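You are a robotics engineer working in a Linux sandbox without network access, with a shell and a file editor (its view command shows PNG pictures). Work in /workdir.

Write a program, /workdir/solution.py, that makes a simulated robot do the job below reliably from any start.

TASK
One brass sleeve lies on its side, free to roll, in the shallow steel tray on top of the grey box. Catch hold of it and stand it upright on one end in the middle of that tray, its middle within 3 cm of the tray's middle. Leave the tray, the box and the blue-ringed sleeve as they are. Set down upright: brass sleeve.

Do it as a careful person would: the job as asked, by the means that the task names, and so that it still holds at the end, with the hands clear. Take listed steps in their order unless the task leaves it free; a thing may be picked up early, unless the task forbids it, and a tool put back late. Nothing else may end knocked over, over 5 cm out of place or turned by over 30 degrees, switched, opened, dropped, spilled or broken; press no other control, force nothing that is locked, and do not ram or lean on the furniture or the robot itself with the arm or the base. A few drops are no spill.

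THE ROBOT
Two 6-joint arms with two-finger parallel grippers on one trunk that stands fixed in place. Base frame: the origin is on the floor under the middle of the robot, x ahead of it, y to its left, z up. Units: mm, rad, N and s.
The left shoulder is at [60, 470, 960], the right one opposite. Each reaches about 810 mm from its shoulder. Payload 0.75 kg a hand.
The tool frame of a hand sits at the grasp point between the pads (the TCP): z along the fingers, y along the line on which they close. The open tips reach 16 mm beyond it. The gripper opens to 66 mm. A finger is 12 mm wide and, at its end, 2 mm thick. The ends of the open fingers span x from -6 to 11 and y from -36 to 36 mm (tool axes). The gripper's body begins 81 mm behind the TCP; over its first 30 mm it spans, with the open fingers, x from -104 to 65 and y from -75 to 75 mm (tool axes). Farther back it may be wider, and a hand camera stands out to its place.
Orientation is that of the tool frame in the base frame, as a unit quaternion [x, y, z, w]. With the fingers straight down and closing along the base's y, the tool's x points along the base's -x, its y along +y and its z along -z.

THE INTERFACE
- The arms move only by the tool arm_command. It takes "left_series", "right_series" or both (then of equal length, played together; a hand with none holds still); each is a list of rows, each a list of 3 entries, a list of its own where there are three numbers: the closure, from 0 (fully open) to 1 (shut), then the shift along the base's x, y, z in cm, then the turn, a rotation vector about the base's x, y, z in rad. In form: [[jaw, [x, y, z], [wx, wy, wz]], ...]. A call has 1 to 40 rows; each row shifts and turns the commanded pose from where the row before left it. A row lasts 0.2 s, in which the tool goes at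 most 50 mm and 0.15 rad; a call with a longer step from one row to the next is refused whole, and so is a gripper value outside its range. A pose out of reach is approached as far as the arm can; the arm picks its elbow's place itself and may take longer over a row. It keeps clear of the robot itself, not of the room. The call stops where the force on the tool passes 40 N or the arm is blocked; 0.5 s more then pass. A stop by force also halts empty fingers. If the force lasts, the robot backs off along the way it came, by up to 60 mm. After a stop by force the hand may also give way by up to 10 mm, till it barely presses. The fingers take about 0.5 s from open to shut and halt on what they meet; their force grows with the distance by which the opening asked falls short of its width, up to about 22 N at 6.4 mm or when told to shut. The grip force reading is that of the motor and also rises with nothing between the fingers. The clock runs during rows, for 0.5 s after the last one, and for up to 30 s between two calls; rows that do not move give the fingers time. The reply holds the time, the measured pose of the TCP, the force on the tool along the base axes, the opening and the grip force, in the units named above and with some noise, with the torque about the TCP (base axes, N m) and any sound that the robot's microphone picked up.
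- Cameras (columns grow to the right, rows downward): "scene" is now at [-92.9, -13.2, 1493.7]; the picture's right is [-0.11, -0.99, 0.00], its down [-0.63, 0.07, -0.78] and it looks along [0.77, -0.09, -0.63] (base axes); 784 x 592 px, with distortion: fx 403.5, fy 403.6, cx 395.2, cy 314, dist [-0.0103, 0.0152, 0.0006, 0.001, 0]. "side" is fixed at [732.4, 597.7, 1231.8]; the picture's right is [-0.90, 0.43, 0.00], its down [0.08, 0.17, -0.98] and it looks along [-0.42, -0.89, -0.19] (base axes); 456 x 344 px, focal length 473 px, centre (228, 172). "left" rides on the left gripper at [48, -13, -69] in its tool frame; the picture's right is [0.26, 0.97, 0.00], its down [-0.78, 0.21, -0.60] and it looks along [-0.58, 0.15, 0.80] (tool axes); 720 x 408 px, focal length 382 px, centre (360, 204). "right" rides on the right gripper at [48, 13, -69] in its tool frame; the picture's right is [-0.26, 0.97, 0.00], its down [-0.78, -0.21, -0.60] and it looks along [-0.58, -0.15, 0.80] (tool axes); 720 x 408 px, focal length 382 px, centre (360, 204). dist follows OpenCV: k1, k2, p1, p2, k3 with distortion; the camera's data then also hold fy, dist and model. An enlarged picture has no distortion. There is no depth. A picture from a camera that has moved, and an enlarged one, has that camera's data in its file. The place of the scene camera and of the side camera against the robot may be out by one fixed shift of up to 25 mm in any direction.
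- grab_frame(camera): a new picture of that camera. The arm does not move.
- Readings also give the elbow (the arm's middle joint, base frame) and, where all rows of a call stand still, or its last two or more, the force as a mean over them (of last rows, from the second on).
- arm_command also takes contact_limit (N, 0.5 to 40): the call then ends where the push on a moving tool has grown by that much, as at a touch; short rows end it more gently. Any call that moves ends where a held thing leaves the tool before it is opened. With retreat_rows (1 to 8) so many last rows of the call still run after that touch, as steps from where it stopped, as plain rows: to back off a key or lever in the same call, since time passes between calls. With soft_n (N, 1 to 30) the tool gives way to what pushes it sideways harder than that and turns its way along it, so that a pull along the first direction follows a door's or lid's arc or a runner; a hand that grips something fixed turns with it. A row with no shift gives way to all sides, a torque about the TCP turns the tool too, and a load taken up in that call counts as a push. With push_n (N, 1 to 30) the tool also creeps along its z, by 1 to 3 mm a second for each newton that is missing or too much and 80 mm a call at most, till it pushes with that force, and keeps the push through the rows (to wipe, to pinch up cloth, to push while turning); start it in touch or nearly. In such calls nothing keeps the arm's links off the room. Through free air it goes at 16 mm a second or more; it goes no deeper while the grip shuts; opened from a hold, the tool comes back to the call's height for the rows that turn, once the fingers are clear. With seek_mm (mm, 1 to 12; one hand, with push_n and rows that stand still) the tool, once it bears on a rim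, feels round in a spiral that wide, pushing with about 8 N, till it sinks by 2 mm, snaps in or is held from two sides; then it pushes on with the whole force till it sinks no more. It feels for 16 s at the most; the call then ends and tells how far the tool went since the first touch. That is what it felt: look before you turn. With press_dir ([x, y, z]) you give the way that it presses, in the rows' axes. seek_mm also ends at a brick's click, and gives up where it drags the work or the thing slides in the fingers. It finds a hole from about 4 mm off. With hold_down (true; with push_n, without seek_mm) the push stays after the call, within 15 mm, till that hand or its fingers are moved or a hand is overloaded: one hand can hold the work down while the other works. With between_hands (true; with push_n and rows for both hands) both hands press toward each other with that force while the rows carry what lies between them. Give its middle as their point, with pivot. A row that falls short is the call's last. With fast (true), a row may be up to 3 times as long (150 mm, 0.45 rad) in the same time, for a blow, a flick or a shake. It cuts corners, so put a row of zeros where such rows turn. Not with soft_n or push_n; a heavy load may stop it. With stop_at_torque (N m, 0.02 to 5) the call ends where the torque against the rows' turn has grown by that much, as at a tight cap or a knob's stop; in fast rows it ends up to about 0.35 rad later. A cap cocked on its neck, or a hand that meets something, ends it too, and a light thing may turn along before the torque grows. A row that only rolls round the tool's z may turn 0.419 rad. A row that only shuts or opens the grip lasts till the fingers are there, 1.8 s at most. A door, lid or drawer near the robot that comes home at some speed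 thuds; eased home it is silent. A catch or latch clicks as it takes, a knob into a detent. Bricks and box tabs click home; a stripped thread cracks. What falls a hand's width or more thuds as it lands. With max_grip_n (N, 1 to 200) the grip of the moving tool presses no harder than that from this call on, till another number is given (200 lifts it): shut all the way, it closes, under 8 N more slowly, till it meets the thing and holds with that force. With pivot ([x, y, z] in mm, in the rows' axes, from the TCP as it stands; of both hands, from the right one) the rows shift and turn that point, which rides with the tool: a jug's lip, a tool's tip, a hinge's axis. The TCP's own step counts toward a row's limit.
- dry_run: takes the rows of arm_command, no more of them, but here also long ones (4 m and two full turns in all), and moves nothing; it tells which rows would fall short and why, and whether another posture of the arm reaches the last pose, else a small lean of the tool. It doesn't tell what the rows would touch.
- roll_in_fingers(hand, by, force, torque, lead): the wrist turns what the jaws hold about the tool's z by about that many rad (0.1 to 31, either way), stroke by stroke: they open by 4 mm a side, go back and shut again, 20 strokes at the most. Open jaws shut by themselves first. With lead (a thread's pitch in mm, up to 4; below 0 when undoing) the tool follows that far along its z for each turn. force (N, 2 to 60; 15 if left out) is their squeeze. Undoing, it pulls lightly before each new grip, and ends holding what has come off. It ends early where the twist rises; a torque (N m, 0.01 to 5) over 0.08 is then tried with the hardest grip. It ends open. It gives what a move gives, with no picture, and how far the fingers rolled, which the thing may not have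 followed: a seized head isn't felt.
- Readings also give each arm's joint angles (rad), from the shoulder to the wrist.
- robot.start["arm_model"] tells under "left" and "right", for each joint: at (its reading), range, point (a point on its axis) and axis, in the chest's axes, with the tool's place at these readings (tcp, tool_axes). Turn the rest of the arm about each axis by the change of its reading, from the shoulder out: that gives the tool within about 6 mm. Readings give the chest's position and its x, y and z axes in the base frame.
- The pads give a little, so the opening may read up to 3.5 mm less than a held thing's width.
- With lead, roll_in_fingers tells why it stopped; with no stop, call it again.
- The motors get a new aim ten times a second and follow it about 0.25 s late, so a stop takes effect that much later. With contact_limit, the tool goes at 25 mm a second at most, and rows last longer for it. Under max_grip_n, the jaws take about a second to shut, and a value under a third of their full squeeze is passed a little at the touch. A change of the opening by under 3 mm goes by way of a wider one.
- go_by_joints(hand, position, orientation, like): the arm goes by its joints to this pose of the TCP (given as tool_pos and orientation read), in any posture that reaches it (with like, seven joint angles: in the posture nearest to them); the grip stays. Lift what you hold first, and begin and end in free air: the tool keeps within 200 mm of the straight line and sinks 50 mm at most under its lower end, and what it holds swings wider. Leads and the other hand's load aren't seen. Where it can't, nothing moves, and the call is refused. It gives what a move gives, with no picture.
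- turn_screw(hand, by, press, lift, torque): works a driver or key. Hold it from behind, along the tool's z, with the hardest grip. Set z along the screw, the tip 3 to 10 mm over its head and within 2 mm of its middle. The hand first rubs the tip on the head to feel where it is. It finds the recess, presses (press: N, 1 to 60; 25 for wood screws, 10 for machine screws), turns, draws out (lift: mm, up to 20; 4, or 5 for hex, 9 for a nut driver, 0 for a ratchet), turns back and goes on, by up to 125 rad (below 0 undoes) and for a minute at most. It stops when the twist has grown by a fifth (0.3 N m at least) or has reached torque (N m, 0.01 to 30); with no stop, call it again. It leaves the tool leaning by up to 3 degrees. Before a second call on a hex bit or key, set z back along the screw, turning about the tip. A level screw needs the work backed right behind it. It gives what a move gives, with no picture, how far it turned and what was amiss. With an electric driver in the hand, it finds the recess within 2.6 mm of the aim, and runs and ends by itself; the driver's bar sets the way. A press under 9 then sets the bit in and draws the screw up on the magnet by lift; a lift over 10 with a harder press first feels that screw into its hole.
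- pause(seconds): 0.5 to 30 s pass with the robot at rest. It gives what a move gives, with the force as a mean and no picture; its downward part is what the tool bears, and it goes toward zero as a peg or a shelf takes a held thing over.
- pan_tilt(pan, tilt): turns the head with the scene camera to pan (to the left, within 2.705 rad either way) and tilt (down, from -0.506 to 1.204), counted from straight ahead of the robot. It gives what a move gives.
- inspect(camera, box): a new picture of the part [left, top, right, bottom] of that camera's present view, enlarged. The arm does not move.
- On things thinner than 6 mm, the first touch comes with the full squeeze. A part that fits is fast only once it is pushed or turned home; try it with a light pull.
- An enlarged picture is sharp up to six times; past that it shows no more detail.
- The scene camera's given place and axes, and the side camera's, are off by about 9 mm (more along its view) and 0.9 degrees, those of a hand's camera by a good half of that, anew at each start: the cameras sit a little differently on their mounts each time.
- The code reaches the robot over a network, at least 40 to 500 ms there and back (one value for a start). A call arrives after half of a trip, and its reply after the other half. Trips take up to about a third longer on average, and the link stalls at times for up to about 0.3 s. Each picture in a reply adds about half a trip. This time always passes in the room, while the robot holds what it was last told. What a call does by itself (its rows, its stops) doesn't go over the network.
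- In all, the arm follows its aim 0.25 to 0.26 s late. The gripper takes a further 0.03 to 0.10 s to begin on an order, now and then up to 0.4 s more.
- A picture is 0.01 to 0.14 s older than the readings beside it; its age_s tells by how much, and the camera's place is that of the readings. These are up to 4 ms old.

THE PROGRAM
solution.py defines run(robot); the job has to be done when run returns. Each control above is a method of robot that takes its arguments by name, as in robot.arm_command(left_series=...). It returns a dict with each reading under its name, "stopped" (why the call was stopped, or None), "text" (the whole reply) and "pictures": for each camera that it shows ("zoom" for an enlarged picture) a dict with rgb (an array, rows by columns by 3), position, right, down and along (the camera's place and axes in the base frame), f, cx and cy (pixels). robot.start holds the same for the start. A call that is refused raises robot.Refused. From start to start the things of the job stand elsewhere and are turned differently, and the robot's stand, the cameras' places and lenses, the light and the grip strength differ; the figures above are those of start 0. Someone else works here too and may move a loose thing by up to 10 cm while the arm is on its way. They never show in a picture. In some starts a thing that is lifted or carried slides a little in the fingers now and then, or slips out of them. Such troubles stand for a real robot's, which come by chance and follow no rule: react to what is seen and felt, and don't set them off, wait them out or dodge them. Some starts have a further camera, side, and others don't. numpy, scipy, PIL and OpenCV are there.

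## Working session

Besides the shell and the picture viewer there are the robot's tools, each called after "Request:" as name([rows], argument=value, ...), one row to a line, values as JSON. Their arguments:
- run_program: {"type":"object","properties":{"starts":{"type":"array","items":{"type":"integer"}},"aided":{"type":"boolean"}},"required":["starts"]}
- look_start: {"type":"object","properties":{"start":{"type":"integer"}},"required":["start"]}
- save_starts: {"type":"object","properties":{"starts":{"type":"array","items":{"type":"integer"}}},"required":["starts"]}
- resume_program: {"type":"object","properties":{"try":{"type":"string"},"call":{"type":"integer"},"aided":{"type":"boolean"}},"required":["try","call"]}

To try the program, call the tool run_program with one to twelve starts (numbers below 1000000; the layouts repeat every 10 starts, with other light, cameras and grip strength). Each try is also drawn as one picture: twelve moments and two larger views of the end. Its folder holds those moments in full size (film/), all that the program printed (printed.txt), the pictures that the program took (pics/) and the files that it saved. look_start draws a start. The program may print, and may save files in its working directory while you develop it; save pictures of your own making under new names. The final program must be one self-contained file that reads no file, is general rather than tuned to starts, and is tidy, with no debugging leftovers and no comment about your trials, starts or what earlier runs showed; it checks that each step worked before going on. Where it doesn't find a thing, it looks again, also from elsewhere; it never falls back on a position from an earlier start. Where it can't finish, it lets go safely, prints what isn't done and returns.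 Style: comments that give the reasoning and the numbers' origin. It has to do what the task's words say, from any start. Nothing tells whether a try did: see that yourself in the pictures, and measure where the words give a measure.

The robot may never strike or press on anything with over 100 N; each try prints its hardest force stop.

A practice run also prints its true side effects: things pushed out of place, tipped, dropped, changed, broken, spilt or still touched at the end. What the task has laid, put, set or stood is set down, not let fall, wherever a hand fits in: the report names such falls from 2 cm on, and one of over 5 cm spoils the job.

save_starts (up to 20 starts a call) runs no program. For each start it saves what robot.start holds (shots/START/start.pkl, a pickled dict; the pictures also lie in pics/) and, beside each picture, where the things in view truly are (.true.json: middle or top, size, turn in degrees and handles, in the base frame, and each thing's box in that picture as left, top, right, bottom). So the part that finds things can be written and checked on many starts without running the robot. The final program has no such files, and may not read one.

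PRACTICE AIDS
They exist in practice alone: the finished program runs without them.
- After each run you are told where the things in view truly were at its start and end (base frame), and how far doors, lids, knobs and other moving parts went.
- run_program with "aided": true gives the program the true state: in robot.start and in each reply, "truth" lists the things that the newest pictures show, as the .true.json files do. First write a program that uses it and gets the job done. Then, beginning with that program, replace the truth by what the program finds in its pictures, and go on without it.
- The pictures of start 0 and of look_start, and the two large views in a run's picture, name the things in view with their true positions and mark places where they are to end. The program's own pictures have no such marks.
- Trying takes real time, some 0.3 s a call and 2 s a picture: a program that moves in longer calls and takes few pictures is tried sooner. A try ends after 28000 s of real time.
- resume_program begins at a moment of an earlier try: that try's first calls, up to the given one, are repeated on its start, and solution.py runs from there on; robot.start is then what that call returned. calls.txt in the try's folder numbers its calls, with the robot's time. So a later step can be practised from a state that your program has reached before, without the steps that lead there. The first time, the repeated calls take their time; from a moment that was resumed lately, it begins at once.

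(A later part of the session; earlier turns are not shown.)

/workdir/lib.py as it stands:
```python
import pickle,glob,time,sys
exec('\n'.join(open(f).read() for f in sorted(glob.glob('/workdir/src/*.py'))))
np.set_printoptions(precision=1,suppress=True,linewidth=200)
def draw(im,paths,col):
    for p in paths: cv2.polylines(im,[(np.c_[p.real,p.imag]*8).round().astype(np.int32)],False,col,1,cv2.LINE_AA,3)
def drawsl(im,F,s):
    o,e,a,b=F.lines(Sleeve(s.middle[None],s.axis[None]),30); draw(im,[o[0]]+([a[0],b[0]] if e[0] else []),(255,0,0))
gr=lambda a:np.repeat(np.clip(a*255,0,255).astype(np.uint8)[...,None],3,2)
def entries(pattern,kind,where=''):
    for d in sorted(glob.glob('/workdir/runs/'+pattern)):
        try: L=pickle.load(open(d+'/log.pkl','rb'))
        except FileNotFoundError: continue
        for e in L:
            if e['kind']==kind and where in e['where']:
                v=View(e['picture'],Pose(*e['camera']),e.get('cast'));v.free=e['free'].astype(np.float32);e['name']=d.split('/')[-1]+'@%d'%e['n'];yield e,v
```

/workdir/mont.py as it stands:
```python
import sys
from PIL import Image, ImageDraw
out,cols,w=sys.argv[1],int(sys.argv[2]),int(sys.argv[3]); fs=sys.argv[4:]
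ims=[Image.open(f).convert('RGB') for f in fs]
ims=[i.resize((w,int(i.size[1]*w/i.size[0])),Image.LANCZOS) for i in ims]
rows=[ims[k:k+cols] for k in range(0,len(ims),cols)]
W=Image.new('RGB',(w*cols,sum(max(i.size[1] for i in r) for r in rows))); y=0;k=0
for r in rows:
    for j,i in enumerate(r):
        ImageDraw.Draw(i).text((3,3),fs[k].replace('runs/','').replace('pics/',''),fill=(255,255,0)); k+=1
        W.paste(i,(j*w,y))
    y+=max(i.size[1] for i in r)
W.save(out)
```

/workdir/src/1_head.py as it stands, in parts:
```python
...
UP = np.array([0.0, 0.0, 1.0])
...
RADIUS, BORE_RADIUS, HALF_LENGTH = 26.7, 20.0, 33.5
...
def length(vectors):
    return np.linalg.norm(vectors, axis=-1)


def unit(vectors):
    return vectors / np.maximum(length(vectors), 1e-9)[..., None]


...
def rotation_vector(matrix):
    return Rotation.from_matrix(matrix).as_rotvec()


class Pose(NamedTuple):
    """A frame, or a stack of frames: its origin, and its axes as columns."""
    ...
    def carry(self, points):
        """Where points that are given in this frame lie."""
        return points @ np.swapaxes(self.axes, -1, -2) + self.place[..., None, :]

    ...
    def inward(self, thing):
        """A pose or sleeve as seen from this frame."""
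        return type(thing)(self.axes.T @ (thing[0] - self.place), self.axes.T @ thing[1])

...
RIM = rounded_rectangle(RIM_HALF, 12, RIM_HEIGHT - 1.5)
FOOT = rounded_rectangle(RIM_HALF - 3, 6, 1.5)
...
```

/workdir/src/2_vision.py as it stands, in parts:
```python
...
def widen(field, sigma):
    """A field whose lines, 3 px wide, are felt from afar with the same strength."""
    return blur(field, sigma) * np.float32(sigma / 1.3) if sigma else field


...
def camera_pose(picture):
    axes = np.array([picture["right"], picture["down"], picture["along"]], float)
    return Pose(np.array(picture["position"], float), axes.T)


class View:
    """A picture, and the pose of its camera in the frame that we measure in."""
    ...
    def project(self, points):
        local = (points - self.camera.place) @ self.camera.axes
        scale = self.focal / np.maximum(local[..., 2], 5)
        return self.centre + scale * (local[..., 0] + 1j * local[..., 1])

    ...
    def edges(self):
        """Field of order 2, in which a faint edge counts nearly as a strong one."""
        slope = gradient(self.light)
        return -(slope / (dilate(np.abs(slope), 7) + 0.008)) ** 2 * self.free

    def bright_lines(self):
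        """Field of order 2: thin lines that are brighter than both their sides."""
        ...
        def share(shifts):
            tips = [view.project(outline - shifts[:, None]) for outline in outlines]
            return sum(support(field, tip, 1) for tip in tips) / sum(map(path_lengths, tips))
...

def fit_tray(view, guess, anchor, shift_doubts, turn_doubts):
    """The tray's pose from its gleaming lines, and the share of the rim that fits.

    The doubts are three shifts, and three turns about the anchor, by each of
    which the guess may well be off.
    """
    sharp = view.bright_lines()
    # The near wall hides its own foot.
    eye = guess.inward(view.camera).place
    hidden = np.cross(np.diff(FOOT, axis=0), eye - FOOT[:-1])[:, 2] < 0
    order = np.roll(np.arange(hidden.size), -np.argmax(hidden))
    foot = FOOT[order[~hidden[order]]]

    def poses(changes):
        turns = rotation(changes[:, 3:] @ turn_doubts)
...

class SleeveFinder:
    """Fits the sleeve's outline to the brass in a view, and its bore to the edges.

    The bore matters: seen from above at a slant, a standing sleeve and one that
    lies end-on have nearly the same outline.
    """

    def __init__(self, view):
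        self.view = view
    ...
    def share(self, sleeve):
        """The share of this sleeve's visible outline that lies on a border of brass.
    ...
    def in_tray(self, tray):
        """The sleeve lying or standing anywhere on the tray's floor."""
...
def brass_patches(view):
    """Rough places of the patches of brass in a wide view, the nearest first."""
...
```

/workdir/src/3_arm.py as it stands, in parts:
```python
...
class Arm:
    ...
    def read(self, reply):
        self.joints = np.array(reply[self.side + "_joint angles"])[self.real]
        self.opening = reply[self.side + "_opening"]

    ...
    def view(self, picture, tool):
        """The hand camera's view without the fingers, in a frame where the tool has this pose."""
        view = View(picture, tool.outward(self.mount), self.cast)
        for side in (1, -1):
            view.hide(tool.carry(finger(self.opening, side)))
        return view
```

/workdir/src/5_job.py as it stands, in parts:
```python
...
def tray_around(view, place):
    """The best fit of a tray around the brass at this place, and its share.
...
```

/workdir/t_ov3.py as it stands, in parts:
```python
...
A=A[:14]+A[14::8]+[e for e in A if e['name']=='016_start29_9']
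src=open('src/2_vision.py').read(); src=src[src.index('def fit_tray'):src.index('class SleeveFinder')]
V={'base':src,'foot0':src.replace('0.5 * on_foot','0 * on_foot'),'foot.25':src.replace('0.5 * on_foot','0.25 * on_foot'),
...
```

Request:
run_program(starts=[1200,1311,1422,1533,1644,1755,1866,1977,2088,2199,2306,2417])

```text
start 1200: the program ran to its end; ended at 99 s after 53 calls; force stops 0; side effects: none; picture: runs/023_start1200/film.png
truly, at the start (base frame, mm): brass sleeve middle [515.0, 19.0, 1010.0], turned -90.0 degrees; blank tray top [570.0, 19.0, 983.0], turned -90.0 degrees; steel tray middle [570.0, 19.0, 990.0], turned -90.0 degrees; box lid middle [570.0, 19.0, 967.0], turned 0.0 degrees; shipping box middle [570.0, 19.0, 911.0], turned 0.0 degrees
truly, at the end (base frame, mm): brass sleeve middle [564.0, 16.0, 1017.0], turned 64.0 degrees; blank tray top [570.0, 19.0, 983.0], turned -90.0 degrees; steel tray middle [570.0, 19.0, 990.0], turned -90.0 degrees; box lid middle [570.0, 19.0, 967.0], turned 0.0 degrees
truly, parts that move: parts scale tare button slides from 0 (shut) to 2 (open) mm: -0 at the start, -0 to -0 on the way, -0 at the end; slide back button slides from 0 (shut) to 4 (open) mm: -0 at the start, -0 to -0 on the way, -0 at the end
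The sleeve lies 54 mm from the tray's middle.
The sleeve stands 6 mm from the tray's middle.
Done.

start 1311: the program ran to its end; ended at 118 s after 51 calls; force stops 0; side effects: none; picture: runs/023_start1311/film.png
truly, at the start (base frame, mm): brass sleeve middle [434.0, 0.0, 1010.0], turned -90.0 degrees; blank tray top [489.0, 0.0, 983.0], turned -90.0 degrees; steel tray middle [489.0, 0.0, 990.0], turned -90.0 degrees; box lid middle [489.0, 0.0, 967.0], turned 0.0 degrees; shipping box middle [489.0, 0.0, 911.0], turned 0.0 degrees
truly, at the end (base frame, mm): brass sleeve middle [495.0, 4.0, 1017.0], turned 141.0 degrees; blank tray top [489.0, 0.0, 983.0], turned -90.0 degrees; steel tray middle [489.0, 0.0, 990.0], turned -90.0 degrees; box lid middle [489.0, 0.0, 967.0], turned 0.0 degrees; shipping box middle [489.0, 0.0, 911.0], turned 0.0 degrees
truly, parts that move: parts scale tare button slides from 0 (shut) to 2 (open) mm: -0 at the start, -0 to -0 on the way, -0 at the end; slide back button slides from 0 (shut) to 4 (open) mm: -0 at the start, -0 to -0 on the way, -0 at the end
The sleeve lies 56 mm from the tray's middle.
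The sleeve stands 6 mm from the tray's middle.
Done.

start 1422: the program ran to its end; ended at 105 s after 50 calls; force stops 0; side effects: none; picture: runs/023_start1422/film.png
truly, at the start (base frame, mm): brass sleeve middle [465.0, 6.0, 1010.0], turned -90.0 degrees; blank tray top [520.0, 6.0, 983.0], turned -90.0 degrees; steel tray middle [520.0, 6.0, 990.0], turned -90.0 degrees; box lid middle [520.0, 6.0, 967.0], turned 0.0 degrees; shipping box middle [520.0, 6.0, 911.0], turned 0.0 degrees
truly, at the end (base frame, mm): brass sleeve middle [516.0, 3.0, 1017.0], turned 103.0 degrees; blank tray top [520.0, 6.0, 983.0], turned -90.0 degrees; steel tray middle [520.0, 6.0, 990.0], turned -90.0 degrees; box lid middle [520.0, 6.0, 967.0], turned 0.0 degrees
truly, parts that move: parts scale tare button slides from 0 (shut) to 2 (open) mm: -0 at the start, -0 to -0 on the way, -0 at the end; slide back button slides from 0 (shut) to 4 (open) mm: -0 at the start, -0 to -0 on the way, -0 at the end
The sleeve lies 55 mm from the tray's middle.
The sleeve stands 4 mm from the tray's middle.
Done.

start 1533: the program ran to its end; ended at 86 s after 45 calls; force stops 0; side effects: none; picture: runs/023_start1533/film.png
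truly, at the start (base frame, mm): brass sleeve middle [465.0, -34.0, 1010.0], turned -90.0 degrees; blank tray top [520.0, -34.0, 983.0], turned -90.0 degrees; steel tray middle [520.0, -34.0, 990.0], turned -90.0 degrees; box lid middle [520.0, -34.0, 967.0], turned 0.0 degrees; shipping box middle [520.0, -34.0, 911.0], turned 0.0 degrees
truly, at the end (base frame, mm): brass sleeve middle [517.0, -35.0, 1017.0], turned 104.0 degrees; blank tray top [520.0, -34.0, 983.0], turned -90.0 degrees; steel tray middle [520.0, -34.0, 990.0], turned -90.0 degrees; box lid middle [520.0, -34.0, 967.0], turned 0.0 degrees; shipping box middle [520.0, -34.0, 911.0], turned 0.0 degrees
truly, parts that move: parts scale tare button slides from 0 (shut) to 2 (open) mm: -0 at the start, -0 to -0 on the way, -0 at the end; slide back button slides from 0 (shut) to 4 (open) mm: -0 at the start, -0 to -0 on the way, -0 at the end; slide out button slides from 0 (shut) to 4 (open) mm: -0 at the start, -0 to -0 on the way, -0 at the end
The sleeve lies 54 mm from the tray's middle.
The sleeve stands 2 mm from the tray's middle.
Done.

start 1644: the program ran to its end; ended at 113 s after 61 calls; force stops 0; side effects: none; picture: runs/023_start1644/film.png
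truly, at the start (base frame, mm): brass sleeve middle [490.0, 0.0, 1010.0], turned -90.0 degrees; blank tray top [545.0, 0.0, 983.0], turned -90.0 degrees; steel tray middle [545.0, 0.0, 990.0], turned -90.0 degrees; box lid middle [545.0, 0.0, 967.0], turned 0.0 degrees; shipping box middle [545.0, 0.0, 911.0], turned 0.0 degrees
truly, at the end (base frame, mm): brass sleeve middle [544.0, -2.0, 1017.0], turned 110.0 degrees; blank tray top [545.0, 0.0, 983.0], turned -90.0 degrees; steel tray middle [545.0, 0.0, 990.0], turned -90.0 degrees; box lid middle [545.0, 0.0, 967.0], turned 0.0 degrees
truly, parts that move: parts scale tare button slides from 0 (shut) to 2 (open) mm: -0 at the start, -0 to -0 on the way, -0 at the end; slide back button slides from 0 (shut) to 4 (open) mm: -0 at the start, -0 to -0 on the way, -0 at the end; slide out button slides from 0 (shut) to 4 (open) mm: -0 at the start, -0 to -0 on the way, -0 at the end; cycle start button slides from 0 (shut) to 4 (open) mm: -0 at the start, -0 to -0 on the way, -0 at the end; ram back button slides from 0 (shut) to 4 (open) mm: -0 at the start, -0 to -0 on the way, -0 at the end
The sleeve lies 53 mm from the tray's middle.
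The sleeve stands 2 mm from the tray's middle.
Done.

start 1755: the program ran to its end; ended at 109 s after 49 calls; force stops 0; side effects: none; picture: runs/023_start1755/film.png
truly, at the start (base frame, mm): brass sleeve middle [515.0, 33.0, 1010.0], turned -90.0 degrees; blank tray top [570.0, 33.0, 983.0], turned -90.0 degrees; steel tray middle [570.0, 33.0, 990.0], turned -90.0 degrees; box lid middle [570.0, 33.0, 967.0], turned 0.0 degrees; shipping box middle [570.0, 33.0, 911.0], turned 0.0 degrees
truly, at the end (base frame, mm): brass sleeve middle [569.0, 36.0, 1017.0], turned 64.0 degrees; blank tray top [570.0, 33.0, 983.0], turned -90.0 degrees; steel tray middle [570.0, 33.0, 990.0], turned -90.0 degrees; box lid middle [570.0, 33.0, 967.0], turned 0.0 degrees
truly, parts that move: parts scale tare button slides from 0 (shut) to 2 (open) mm: -0 at the start, -0 to -0 on the way, -0 at the end; slide back button slides from 0 (shut) to 4 (open) mm: -0 at the start, -0 to -0 on the way, -0 at the end
The sleeve lies 56 mm from the tray's middle.
The sleeve stands 3 mm from the tray's middle.
Done.

start 1866: the program ran to its end; ended at 97 s after 48 calls; force stops 0; side effects: none; picture: runs/023_start1866/film.png
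truly, at the start (base frame, mm): brass sleeve middle [465.0, 63.0, 1010.0], turned -90.0 degrees; blank tray top [520.0, 63.0, 983.0], turned -90.0 degrees; steel tray middle [520.0, 63.0, 990.0], turned -90.0 degrees; box lid middle [520.0, 63.0, 967.0], turned 0.0 degrees; shipping box middle [520.0, 63.0, 911.0], turned 0.0 degrees
truly, at the end (base frame, mm): brass sleeve middle [519.0, 67.0, 1017.0], turned 77.0 degrees; blank tray top [520.0, 63.0, 983.0], turned -90.0 degrees; steel tray middle [520.0, 63.0, 990.0], turned -90.0 degrees; box lid middle [520.0, 63.0, 967.0], turned 0.0 degrees; shipping box middle [520.0, 63.0, 911.0], turned 0.0 degrees
truly, parts that move: parts scale tare button slides from 0 (shut) to 2 (open) mm: -0 at the start, -0 to -0 on the way, -0 at the end; slide back button slides from 0 (shut) to 4 (open) mm: -0 at the start, -0 to -0 on the way, -0 at the end
The sleeve lies 56 mm from the tray's middle.
The sleeve stands 4 mm from the tray's middle.
Done.

start 1977: the program ran to its end; ended at 100 s after 46 calls; force stops 0; side effects: none; picture: runs/023_start1977/film.png
truly, at the start (base frame, mm): brass sleeve middle [415.0, 69.0, 1010.0], turned -90.0 degrees; blank tray top [470.0, 69.0, 983.0], turned -90.0 degrees; steel tray middle [470.0, 69.0, 990.0], turned -90.0 degrees; box lid middle [470.0, 69.0, 967.0], turned 0.0 degrees; shipping box middle [470.0, 69.0, 911.0], turned 0.0 degrees; parts scale tare button middle [629.0, -96.0, 869.0], slid to -0.0 (shut 0.0, open 2.0)
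truly, at the end (base frame, mm): brass sleeve middle [471.0, 79.0, 1017.0], turned 80.0 degrees; blank tray top [470.0, 69.0, 983.0], turned -90.0 degrees; steel tray middle [470.0, 69.0, 990.0], turned -90.0 degrees; box lid middle [470.0, 69.0, 967.0], turned 0.0 degrees; shipping box middle [470.0, 69.0, 911.0], turned 0.0 degrees
truly, parts that move: parts scale tare button slides from 0 (shut) to 2 (open) mm: -0 at the start, -0 to -0 on the way, -0 at the end; slide back button slides from 0 (shut) to 4 (open) mm: -0 at the start, -0 to -0 on the way, -0 at the end; slide out button slides from 0 (shut) to 4 (open) mm: -0 at the start, -0 to -0 on the way, -0 at the end
The sleeve lies 56 mm from the tray's middle.
The sleeve stands 10 mm from the tray's middle.
Done.

start 2088: the program ran to its end; ended at 96 s after 49 calls; force stops 0; side effects: none; picture: runs/023_start2088/film.png
truly, at the start (base frame, mm): brass sleeve middle [515.0, 81.0, 1010.0], turned -90.0 degrees; blank tray top [570.0, 81.0, 983.0], turned -90.0 degrees; steel tray middle [570.0, 81.0, 990.0], turned -90.0 degrees; box lid middle [570.0, 81.0, 967.0], turned 0.0 degrees; shipping box middle [570.0, 81.0, 911.0], turned 0.0 degrees
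truly, at the end (base frame, mm): brass sleeve middle [573.0, 81.0, 1017.0], turned 73.0 degrees; blank tray top [570.0, 81.0, 983.0], turned -90.0 degrees; steel tray middle [570.0, 81.0, 990.0], turned -90.0 degrees; box lid middle [570.0, 81.0, 967.0], turned 0.0 degrees; shipping box middle [570.0, 81.0, 911.0], turned 0.0 degrees
truly, parts that move: parts scale tare button slides from 0 (shut) to 2 (open) mm: -0 at the start, -0 to -0 on the way, -0 at the end; slide back button slides from 0 (shut) to 4 (open) mm: -0 at the start, -0 to -0 on the way, -0 at the end; slide out button slides from 0 (shut) to 4 (open) mm: -0 at the start, -0 to -0 on the way, -0 at the end
The sleeve lies 54 mm from the tray's middle.
The sleeve stands 3 mm from the tray's middle.
Done.

start 2199: the program ran to its end; ended at 98 s after 51 calls; force stops 1, the hardest at 40 N; side effects: none; picture: runs/023_start2199/film.png
truly, at the start (base frame, mm): brass sleeve middle [515.0, 22.0, 1010.0], turned -90.0 degrees; blank tray top [570.0, 22.0, 983.0], turned -90.0 degrees; steel tray middle [570.0, 22.0, 990.0], turned -90.0 degrees; box lid middle [570.0, 22.0, 967.0], turned 0.0 degrees; shipping box middle [570.0, 22.0, 911.0], turned 0.0 degrees
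truly, at the end (base frame, mm): brass sleeve middle [570.0, 24.0, 1017.0], turned 73.0 degrees; blank tray top [570.0, 22.0, 983.0], turned -90.0 degrees; steel tray middle [570.0, 22.0, 990.0], turned -90.0 degrees; box lid middle [570.0, 22.0, 967.0], turned 0.0 degrees
truly, parts that move: parts scale tare button slides from 0 (shut) to 2 (open) mm: -0 at the start, -0 to -0 on the way, -0 at the end; slide back button slides from 0 (shut) to 4 (open) mm: -0 at the start, -0 to -0 on the way, -0 at the end; slide out button slides from 0 (shut) to 4 (open) mm: -0 at the start, -0 to -0 on the way, -0 at the end
The sleeve lies 26 mm from the tray's middle.
The sleeve stands 2 mm from the tray's middle.
Done.

start 2306: the program ran to its end; ended at 91 s after 48 calls; force stops 0; side effects: none; picture: runs/023_start2306/film.png
truly, at the start (base frame, mm): brass sleeve middle [465.0, 63.0, 1010.0], turned -90.0 degrees; blank tray top [520.0, 63.0, 983.0], turned -90.0 degrees; steel tray middle [520.0, 63.0, 990.0], turned -90.0 degrees; box lid middle [520.0, 63.0, 967.0], turned 0.0 degrees; shipping box middle [520.0, 63.0, 911.0], turned 0.0 degrees
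truly, at the end (base frame, mm): brass sleeve middle [523.0, 64.0, 1017.0], turned 76.0 degrees; blank tray top [520.0, 63.0, 983.0], turned -90.0 degrees; steel tray middle [520.0, 63.0, 990.0], turned -90.0 degrees; box lid middle [520.0, 63.0, 967.0], turned 0.0 degrees; shipping box middle [520.0, 63.0, 911.0], turned 0.0 degrees
truly, parts that move: parts scale tare button slides from 0 (shut) to 2 (open) mm: -0 at the start, -0 to -0 on the way, -0 at the end; slide back button slides from 0 (shut) to 4 (open) mm: -0 at the start, -0 to -0 on the way, -0 at the end
The sleeve lies 55 mm from the tray's middle.
The sleeve stands 3 mm from the tray's middle.
Done.

start 2417: the program ran to its end; ended at 116 s after 51 calls; force stops 0; side effects: none; picture: runs/023_start2417/film.png
truly, at the start (base frame, mm): brass sleeve middle [415.0, 69.0, 1010.0], turned -90.0 degrees; blank tray top [470.0, 69.0, 983.0], turned -90.0 degrees; steel tray middle [470.0, 69.0, 990.0], turned -90.0 degrees; box lid middle [470.0, 69.0, 967.0], turned 0.0 degrees; shipping box middle [470.0, 69.0, 911.0], turned 0.0 degrees; parts scale tare button middle [629.0, -96.0, 869.0], slid to -0.0 (shut 0.0, open 2.0)
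truly, at the end (base frame, mm): brass sleeve middle [468.0, 70.0, 1017.0], turned 80.0 degrees; blank tray top [470.0, 69.0, 983.0], turned -90.0 degrees; steel tray middle [470.0, 69.0, 990.0], turned -90.0 degrees; box lid middle [470.0, 69.0, 967.0], turned 0.0 degrees; shipping box middle [470.0, 69.0, 911.0], turned 0.0 degrees
truly, parts that move: parts scale tare button slides from 0 (shut) to 2 (open) mm: -0 at the start, -0 to -0 on the way, -0 at the end; slide back button slides from 0 (shut) to 4 (open) mm: -0 at the start, -0 to -0 on the way, -0 at the end; slide out button slides from 0 (shut) to 4 (open) mm: -0 at the start, -0 to -0 on the way, -0 at the end
The sleeve lies 54 mm from the tray's middle.
The sleeve stands 1 mm from the tray's middle.
Done.
```

```bash
cd /workdir && P=runs/023_start2199/pics; ls $P | grep png | tr '\n' ' '; grep -v "arm_command$\|grab_frame$" runs/023_start2199/calls.txt; python t_over.py solution_v23.py 023_start2199; python mont.py m.png 3 530 $(ls $P/*_zoom.png | head -1) ov_023_start2199.jpg $(ls $P/*_left.png | tail -n +3 | head -7)
```

```text
000_left.png 000_right.png 000_scene.png 000_side.png 005_scene.png 006_zoom.png 007_zoom.png 009_zoom.png 012_left.png 016_left.png 022_left.png 027_left.png 029_left.png 033_left.png 042_left.png 063_scene.png 064_zoom.png 065_zoom.png 3 5.3 s pan_tilt
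5 5.8 s inspect
6 11.4 s inspect
7 14.9 s inspect
48 93.0 s pan_tilt
50 93.5 s inspect
51 98.0 s inspect
023_start2199 left cam [-6.3  4.  -0.9] tray [574.9  26.9 978.6] sleeve rel [-54.3  -0.9  25.8] (head [-26.1  -0.4  26.7]) skew [-0.4  0.7 -1.1] share 0.45
```

View /workdir/m.png

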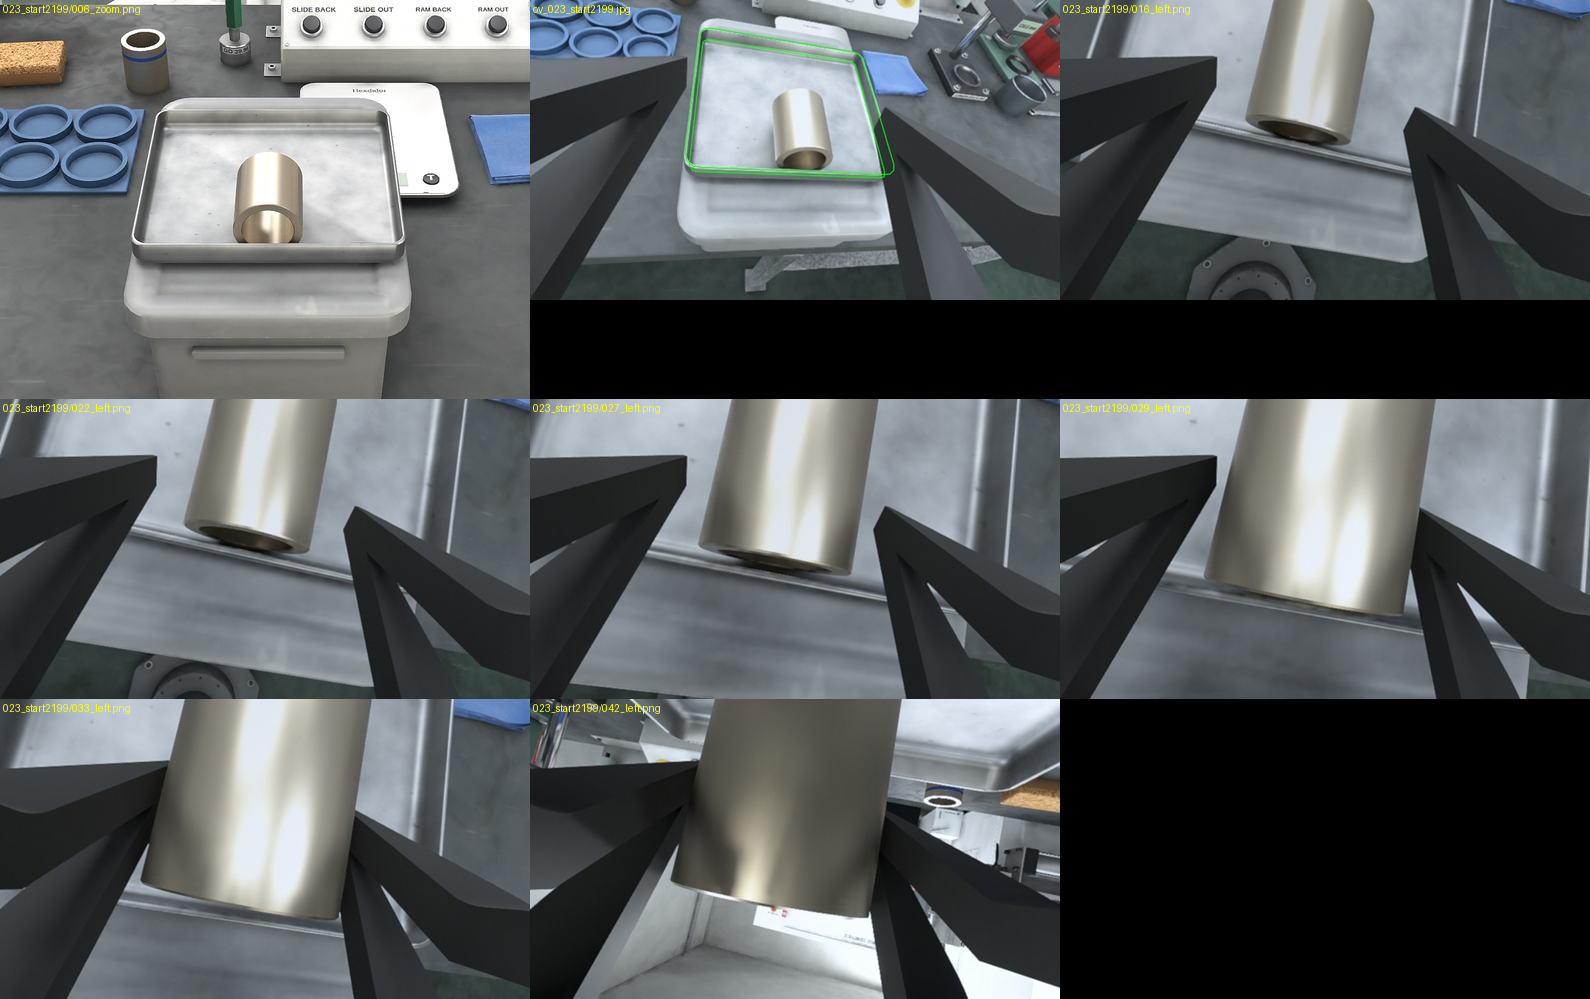

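```bash
cd /workdir && cat > t_sv.py <<'E'
from lib import *
import json
def pic(f):
    d=json.load(open(f[:-4]+'.json')); d['rgb']=cv2.imread(f)[...,::-1].copy(); return d
P='runs/%s/pics/'%sys.argv[1]
w=pic(P+sys.argv[2]+'_scene.png');z=pic(P+sys.argv[3]+'_zoom.png')
wide=View(w,camera_pose(w));view=View(z,camera_pose(z))
pl=brass_patches(wide);print(np.array(pl[:4]))
place=pl[0];sight=place-view.camera.place
ims=[]
for k in (0.76,0.89,1.02):
    anchor=view.camera.place+k*sight
    t,s=fit_tray(view,Pose(anchor-RADIUS*UP,np.eye(3)),anchor,np.array([[45,0,0],[0,50,0],50*unit(sight)]),np.diag([.012,.012,.3]))
    F=SleeveFinder(view);sl=F.in_tray(t)
    print(k,anchor,t.place,np.degrees(rotation_vector(t.axes)),'%.3f'%s,t.inward(sl).middle,'%.2f'%F.share(sl))
    im=z['rgb'].copy();draw(im,[view.project(t.carry(g)) for g in (RIM,FOOT)],(0,255,0));drawsl(im,F,sl);ims.append(im[100:450,130:660])
ims.append(gr(abs(view.bright_lines()))[100:450,130:660])
cv2.imwrite('m.png',cv2.resize(np.vstack([np.hstack(ims[:2]),np.hstack(ims[2:])])[...,::-1],None,fx=1.4,fy=1.4))
E
python t_sv.py 023_start2199 005 006
```

```text
[[ 459.2 -168.3 1373. ]
 [ 481.4   26.7 1022.8]
 [ 699.7  271.8 1015.2]
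 [ 782.3 -796.8  964.8]]
0.76 [ 326.9 -127.9 1402. ] [ 167.8  -15.7 1390.6] [-0.1  0.  -0.2] 0.385 [-78.9   8.5  26.7] 0.10
0.89 [ 398.6 -149.8 1386.2] [ 398.5 -149.8 1359.6] [0. 0. 0.] 0.000 [-79.  -87.1  26.7] 0.00
1.02 [ 470.2 -171.7 1370.5] [ 470.1 -171.7 1343.8] [0. 0. 0.] 0.000 [-79.  -87.1  26.7] 0.00
```

View /workdir/m.png

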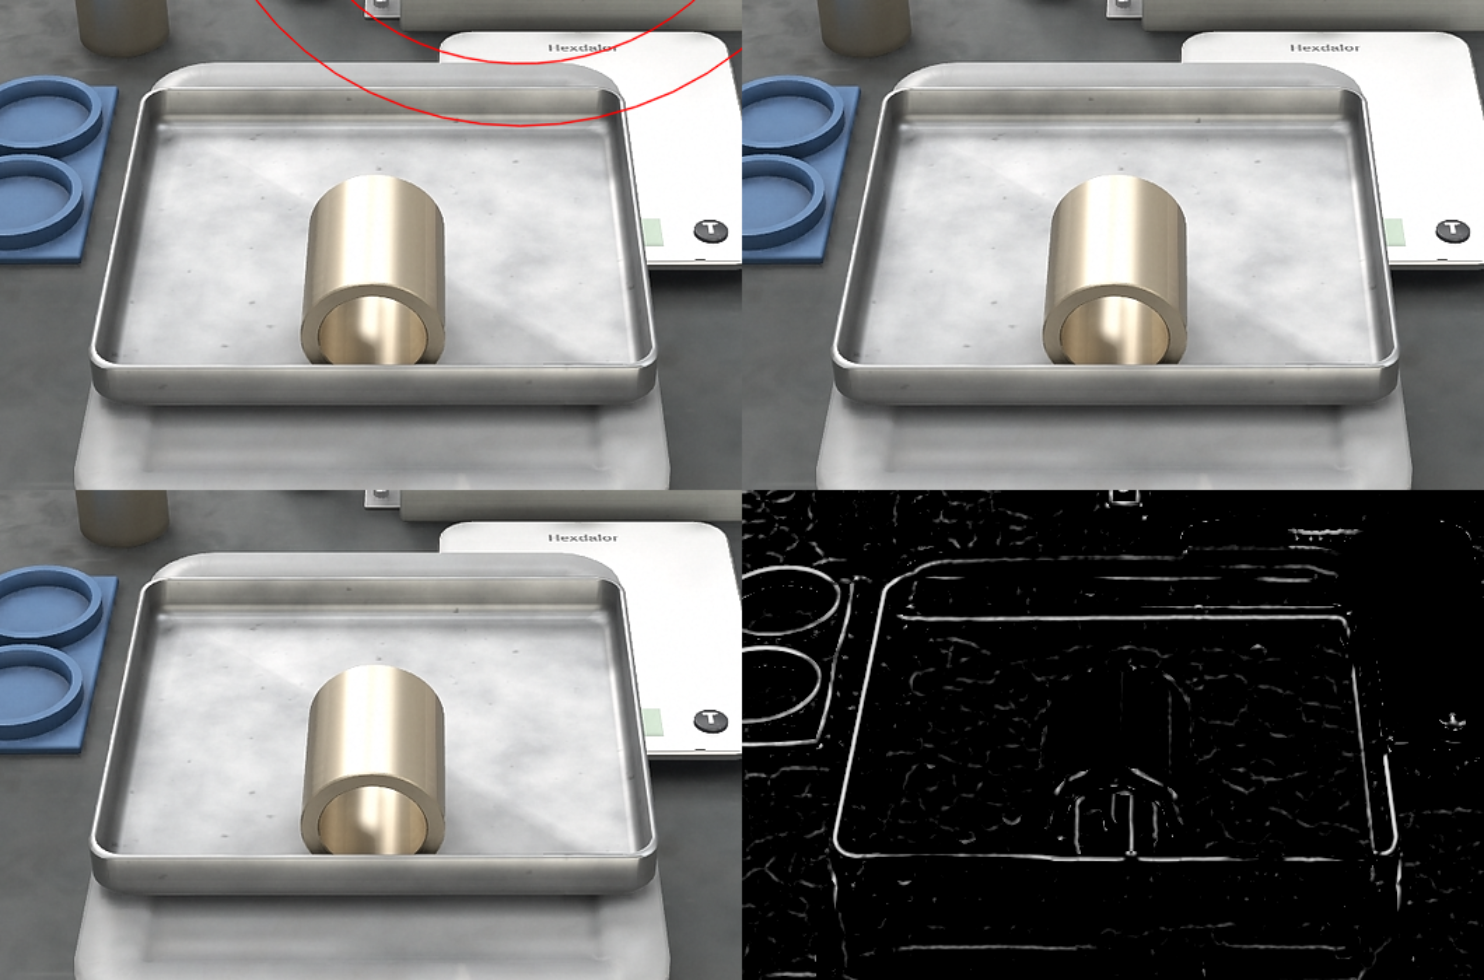

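```bash
cd /workdir && sed -i 's/place=pl\[0\];/place=[p for p in pl if p[2]<1140][0];/' t_sv.py && python t_sv.py 023_start2199 005 006
```

```text
[[ 459.2 -168.3 1373. ]
 [ 481.4   26.7 1022.8]
 [ 699.7  271.8 1015.2]
 [ 782.3 -796.8  964.8]]
0.76 [ 343.8   20.3 1135.8] [ 319.2  -11.3 1121.8] [-0.1 -0.7  0.1] 0.285 [14.  44.6 26.7] 0.24
0.89 [ 418.3   23.8 1074.6] [ 408.3    5.6 1059. ] [-0.2 -0.9 -0.1] 0.298 [ 4.1 20.9 26.7] 0.29
1.02 [ 492.8   27.2 1013.4] [525.9  27.1 978.5] [-0.   0.5  0.4] 0.373 [-26.1  -0.4  26.7] 0.58
```

View /workdir/m.png

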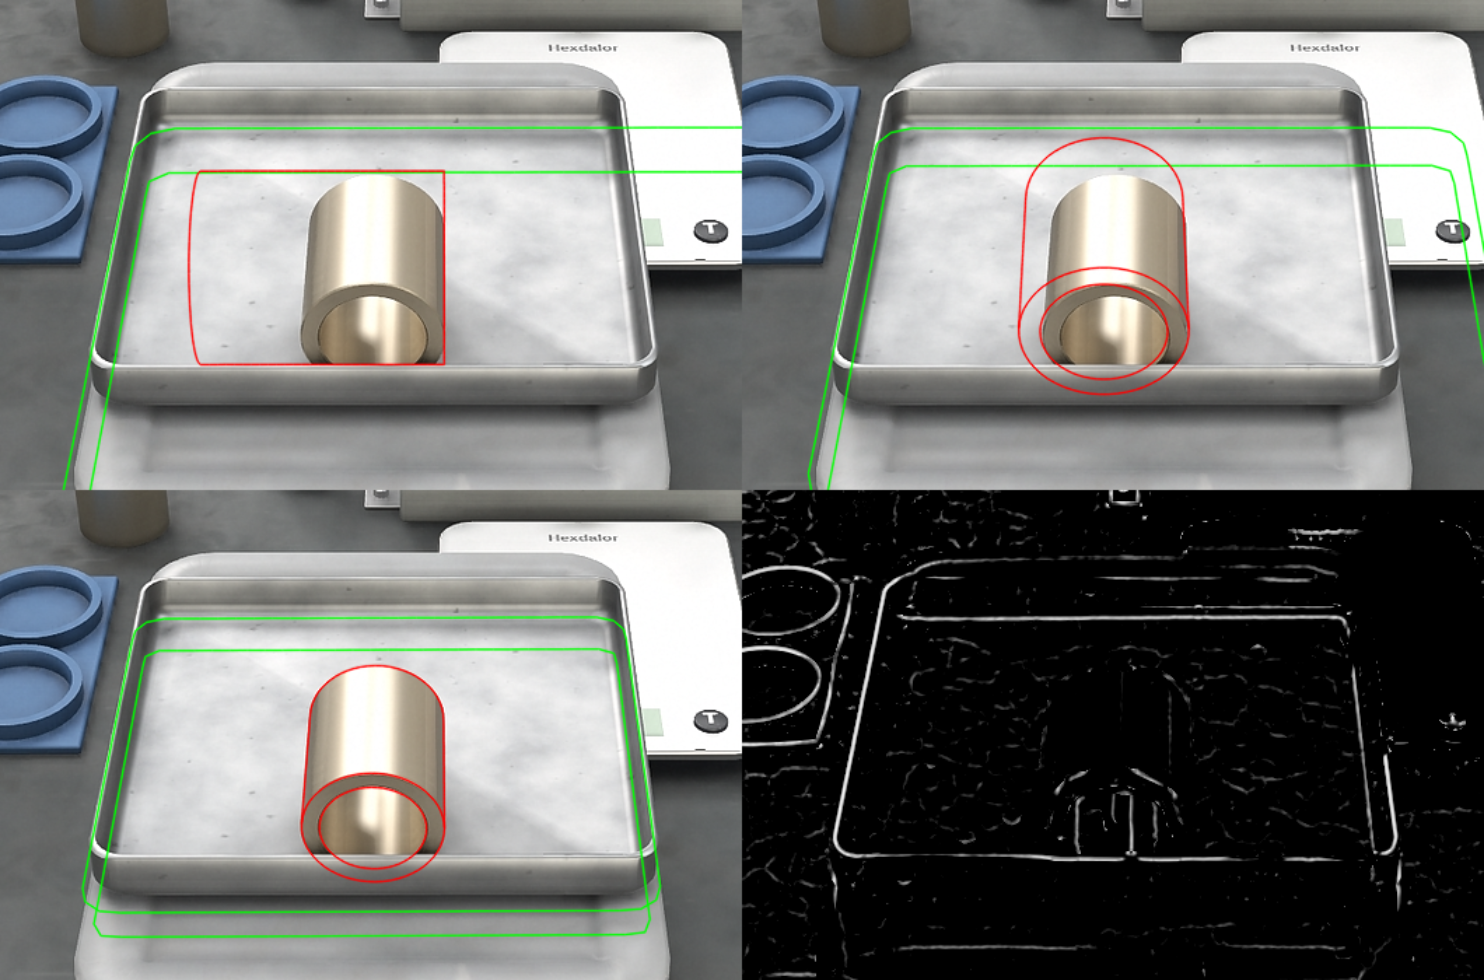

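```bash
cd /workdir && cat > t_sv2.py <<'E'
from lib import *
import json,re
def pic(f):
    d=json.load(open(f[:-4]+'.json')); d['rgb']=cv2.imread(f)[...,::-1].copy(); return d
P='runs/023_start2199/pics/'
w=pic(P+'005_scene.png');z=pic(P+'006_zoom.png')
wide=View(w,camera_pose(w));view=View(z,camera_pose(z))
place=[p for p in brass_patches(wide) if p[2]<1140][0];sight=place-view.camera.place
_ref=refine
def refine(scores,trials,spread,keep):
    r=_ref(scores,trials,spread,KEEP); print('   scores',[round(float(s(r)[0])) for s in scores],r[0],end=' '); return r
for KEEP in (24,48,96):
  for k,dx in ((1.02,0),(1.06,0),(1.1,0),(1.02,70)):
    anchor=view.camera.place+k*sight+[dx,0,0]; t0=time.time()
    t,s=fit_tray(view,Pose(anchor-RADIUS*UP,np.eye(3)),anchor,np.array([[45,0,0],[0,50,0],50*unit(sight)]),np.diag([.012,.012,.3]))
    print(KEEP,k,dx,t.place,'%.3f %.1fs'%(s,time.time()-t0))
E
python t_sv2.py
```

```text
24 1.02 0 [525.9  27.1 978.5] 0.373 1.3s
24 1.06 0 [526.   27.1 978.4] 0.372 1.3s
24 1.1 0 [578.6  32.7 957.8] 0.337 1.4s
24 1.02 70 [554.4  26.9 979.4] 0.373 1.2s
48 1.02 0 [525.9  27.1 978.5] 0.373 1.2s
48 1.06 0 [526.   27.1 978.4] 0.372 1.4s
48 1.1 0 [578.6  32.7 957.8] 0.337 1.5s
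48 1.02 70 [554.4  26.9 979.4] 0.373 1.3s
96 1.02 0 [525.9  27.1 978.5] 0.373 1.4s
96 1.06 0 [526.   27.1 978.4] 0.372 1.4s
96 1.1 0 [578.6  32.7 957.8] 0.337 1.3s
96 1.02 70 [554.4  26.9 979.4] 0.373 1.3s
```

```bash
cd /workdir && sed -i 's/^for KEEP/import lib;lib.refine=refine\nfor KEEP/' t_sv2.py && python t_sv2.py
```

```text
   scores [374, 321, 427] [ 0.5 -0.   0.3 -0.   0.8  0. ] 24 1.02 0 [525.9  27.1 978.5] 0.373 1.3s
   scores [374, 321, 427] [ 0.5 -0.  -0.3  0.   0.8  0. ] 24 1.06 0 [526.   27.1 978.4] 0.372 1.3s
   scores [398, 350, 462] [ 1.1  0.1 -0.3  0.1  0.   0. ] 24 1.1 0 [578.6  32.7 957.8] 0.337 1.3s
   scores [417, 341, 412] [-0.4 -0.   0.2  0.6  0.   0. ] 24 1.02 70 [554.4  26.9 979.4] 0.373 1.3s
   scores [373, 320, 427] [ 0.5 -0.   0.3 -0.1  0.8  0. ] 48 1.02 0 [526.   27.1 978.5] 0.373 2.3s
   scores [373, 321, 427] [ 0.5 -0.  -0.3  0.   0.8  0. ] 48 1.06 0 [525.9  27.1 978.5] 0.373 2.3s
   scores [398, 350, 461] [ 1.1  0.1 -0.3  0.1  0.   0. ] 48 1.1 0 [578.6  32.7 957.8] 0.336 2.3s
   scores [416, 339, 412] [-0.4 -0.   0.2  0.6 -0.   0. ] 48 1.02 70 [554.5  27.  979.3] 0.373 2.3s
   scores [374, 321, 427] [ 0.5 -0.   0.3 -0.   0.8  0. ] 96 1.02 0 [525.9  27.1 978.5] 0.373 4.2s
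   scores [374, 321, 427] [ 0.5 -0.  -0.3 -0.   0.8  0. ] 96 1.06 0 [525.9  27.1 978.5] 0.373 3.9s
   scores [398, 350, 462] [ 1.1  0.1 -0.3  0.1  0.   0. ] 96 1.1 0 [578.6  32.7 957.8] 0.337 3.8s
   scores [417, 340, 412] [-0.4 -0.   0.2  0.6  0.   0. ] 96 1.02 70 [554.5  27.  979.3] 0.373 3.2s
```

```bash
cd /workdir && cat > mk_sv.py <<'E'
from lib import *
import json
def pic(f):
    d=json.load(open(f[:-4]+'.json')); d['rgb']=cv2.imread(f)[...,::-1].copy(); return d
S={}
def first_place(w,z):
    wide=View(w,camera_pose(w));view=View(z,camera_pose(z))
    return min(brass_patches(wide),key=lambda p:abs(view.project(p)-view.centre))
for d in sorted(glob.glob('runs/01[1-9]*')+glob.glob('runs/0[2-9]*')):
    start=int(d.split('start')[1]); scenes=sorted(glob.glob(d+'/pics/*_scene.png')); zooms=sorted(glob.glob(d+'/pics/*_zoom.png'))
    if not zooms: continue
    def add(zf,rel):
        key=(start,)+tuple((np.array(rel[:2])/20).round())
        if key in S: return
        wf=[s for s in scenes if s<zf][-1]; z=pic(zf); p=first_place(pic(wf),z)
        if abs(p[1])>200: return
        S[key]=dict(name=d[5:]+'/'+zf[-12:-9],file=zf,place=p,rel=np.array(rel,float))
    add(zooms[0],[-55,0,27])
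    try: L=pickle.load(open(d+'/log.pkl','rb'))
    except FileNotFoundError: continue
    Z=None
    for e in L:
        if e['kind']=='in_tray' and 'brass sleeve' in e['truth']:
            T=e['truth']; top=np.array(T['blank tray']['top'])
            if length(e['arg'][0]-top)>60: continue
            Z=Z or {cv2.imread(f)[::9,::9,::-1].tobytes():f for f in zooms}
            f=Z.get(np.asarray(e['picture']['rgb'])[::9,::9].tobytes())
            if f: add(f,np.array(T['brass sleeve']['centre'])-top)
pickle.dump(list(S.values()),open('sv_all.pkl','wb'));print(len(S),len({k[0] for k in S}))
E
time python mk_sv.py
cat > t_sv3.py <<'E'
from lib import *
import lib,json
from multiprocessing import Pool
cv2.setNumThreads(1)
def pic(f):
    d=json.load(open(f[:-4]+'.json')); d['rgb']=cv2.imread(f)[...,::-1].copy(); return d
A=pickle.load(open('sv_all.pkl','rb'))
src=open('src/2_vision.py').read(); src=src[src.index('def fit_tray'):src.index('class SleeveFinder')]
V={'base':src,
 'e.4':src.replace('sharp = view.bright_lines()','sharp = view.bright_lines() + 0.4 * widen(view.edges(), 1.5)'),
 'e.8':src.replace('sharp = view.bright_lines()','sharp = view.bright_lines() + 0.8 * widen(view.edges(), 1.5)')}
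exec(open('variants.py').read())
names=sys.argv[1].split(',')
if len(sys.argv)>2: A=[e for e in A if any(k in e['name'] for k in sys.argv[2].split(','))]
def one(e):
    z=pic(e['file']); v=View(z,camera_pose(z)); F=SleeveFinder(v); o=[]
    for k in names:
        exec(V[k],lib.__dict__)
        t,s=tray_around(v,e['place']); sl=F.in_tray(t)
        o.append(np.r_[t.inward(sl).middle-e['rel'],s,F.share(sl),t.place])
    return o
with Pool(2) as p: R=np.array(p.map(one,A,1))
pickle.dump((A,names,R),open('sv_res.pkl','wb'))
print(names)
for e,r in zip(A,R):
    if length(r[:,:3]).max()>3.5 or len(A)<12: print('%-20s'%e['name'],*['|%5.1f %5.1f %4.1f s%.2f %.2f'%tuple(x[:5]) for x in r])
print('rms',np.sqrt((R[:,:,:2]**2).sum(2).mean(0)),'median',np.median(length(R[:,:,:2]),0),'shares',np.percentile(R[:,:,3],[0,3,50],axis=0).T*100)
E
touch variants.py; python t_sv3.py base,e.4,e.8 start2199,start29/
```

```text
128 61
['base', 'e.4', 'e.8']
013_start29/006      |  5.6  -3.7 -0.3 s0.38 0.50 |  0.8   0.0 -0.3 s0.48 0.51 |  0.8   0.0 -0.3 s0.62 0.51
013_start29/060      | -1.3   1.0 -0.5 s0.49 0.57 | -1.2   1.0 -0.5 s0.62 0.57 | -0.8   1.2 -0.5 s0.73 0.57
015_start29/063      |  1.8   0.2 -0.3 s0.43 0.59 |  1.8   0.2 -0.3 s0.57 0.59 |  1.9   0.2 -0.3 s0.70 0.59
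015_start29/108      | -0.7  -0.9 -0.3 s0.47 0.60 | -0.7  -0.9 -0.3 s0.60 0.60 | -0.5  -0.9 -0.3 s0.72 0.60
023_start2199/006    | 28.9  -0.4 -0.3 s0.37 0.58 | 28.0  -0.3 -0.3 s0.54 0.58 | 26.7  -0.2 -0.3 s0.73 0.58
rms [13.3 12.6 12. ] median [1.8 1.6 1.5] shares [[37.3 37.3 43.4]
 [48.2 48.9 56.8]
 [62.  63.  72. ]]
real	0m39.768s
user	0m31.673s
sys	0m3.888s
```

```bash
cd /workdir && cat > t_sv4.py <<'E'
from lib import *
import json,lib
def pic(f):
    d=json.load(open(f[:-4]+'.json')); d['rgb']=cv2.imread(f)[...,::-1].copy(); return d
P='runs/023_start2199/pics/'
w=pic(P+'005_scene.png');z=pic(P+'006_zoom.png')
wide=View(w,camera_pose(w));view=View(z,camera_pose(z))
place=[p for p in brass_patches(wide) if p[2]<1140][0];sight=place-view.camera.place
_ref=refine
def refine(scores,trials,spread,keep):
    r=_ref(scores,trials,spread,keep); print('   scores',[round(float(s(r)[0])) for s in scores],r[0],end=' '); return r
lib.refine=refine
src=open('src/2_vision.py').read(); src=src[src.index('def fit_tray'):src.index('class SleeveFinder')]
ims=[]
for wt in (.4,.8):
  exec(src.replace('sharp = view.bright_lines()','sharp = view.bright_lines() + %f * widen(view.edges(), 1.5)'%wt),lib.__dict__)
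  for p in ([525.9,27.1,978.5],[578.6,32.7,957.8],[554.4,26.9,979.4]):
    p=np.array(p);t,s=lib.fit_tray(view,Pose(p,np.eye(3)),p,np.eye(3)*3,np.diag([.012,.012,.02]));print(wt,t.place,'%.3f'%s)
  for k in (1.02,1.1):
    anchor=view.camera.place+k*sight
    t2,s=lib.fit_tray(view,Pose(anchor-RADIUS*UP,np.eye(3)),anchor,np.array([[45,0,0],[0,50,0],50*unit(sight)]),np.diag([.012,.012,.3]));print('  free',k,t2.place,'%.3f'%s)
im=z['rgb'].copy();draw(im,[view.project(t.carry(g)) for g in (RIM,FOOT)],(0,255,0));ims.append(im[130:420,170:620])
ims.append(gr(abs(widen(view.edges(),1.5)))[130:420,170:620])
cv2.imwrite('m.png',cv2.resize(np.hstack(ims)[...,::-1],None,fx=1.8,fy=1.8))
E
python t_sv4.py
```

```text
   scores [1026, 666, 637] [ 0.4 -0.  -0.1  0.2  1.2  0.4] 0.4 [527.   27.1 978.2] 0.540
   scores [933, 645, 631] [-0.  -0.   0.   0.1  0.   0.1] 0.4 [578.5  32.7 957.9] 0.464
   scores [990, 671, 636] [-0.4  0.1 -0.6  0.5  1.9  0.5] 0.4 [553.1  27.3 977.7] 0.459
   scores [1026, 666, 637] [ 0.5 -0.   0.3  0.2  1.2  0. ]   free 1.02 [527.1  27.1 978.1] 0.541
   scores [1022, 662, 632] [ 0.5 -0.  -0.9  0.3  1.3  0. ]   free 1.1 [527.2  27.1 978. ] 0.542
   scores [1675, 1023, 858] [ 0.7 -0.  -0.2  0.4  1.7  0.5] 0.8 [527.9  27.1 978. ] 0.727
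   scores [1480, 946, 794] [-0.1 -0.   0.   0.1 -0.1  0. ] 0.8 [578.3  32.6 957.9] 0.594
   scores [1654, 1035, 849] [-0.9  0.1 -0.6  0.4  0.9  0.4] 0.8 [551.7  27.3 977.6] 0.592
   scores [1654, 1035, 850] [ 1.1 -0.   0.3  0.4  0.9  0. ]   free 1.02 [551.6  27.3 977.7] 0.592
   scores [1670, 1021, 856] [ 0.6 -0.  -0.9  0.4  1.8  0. ]   free 1.1 [528.4  27.1 977.7] 0.729
```

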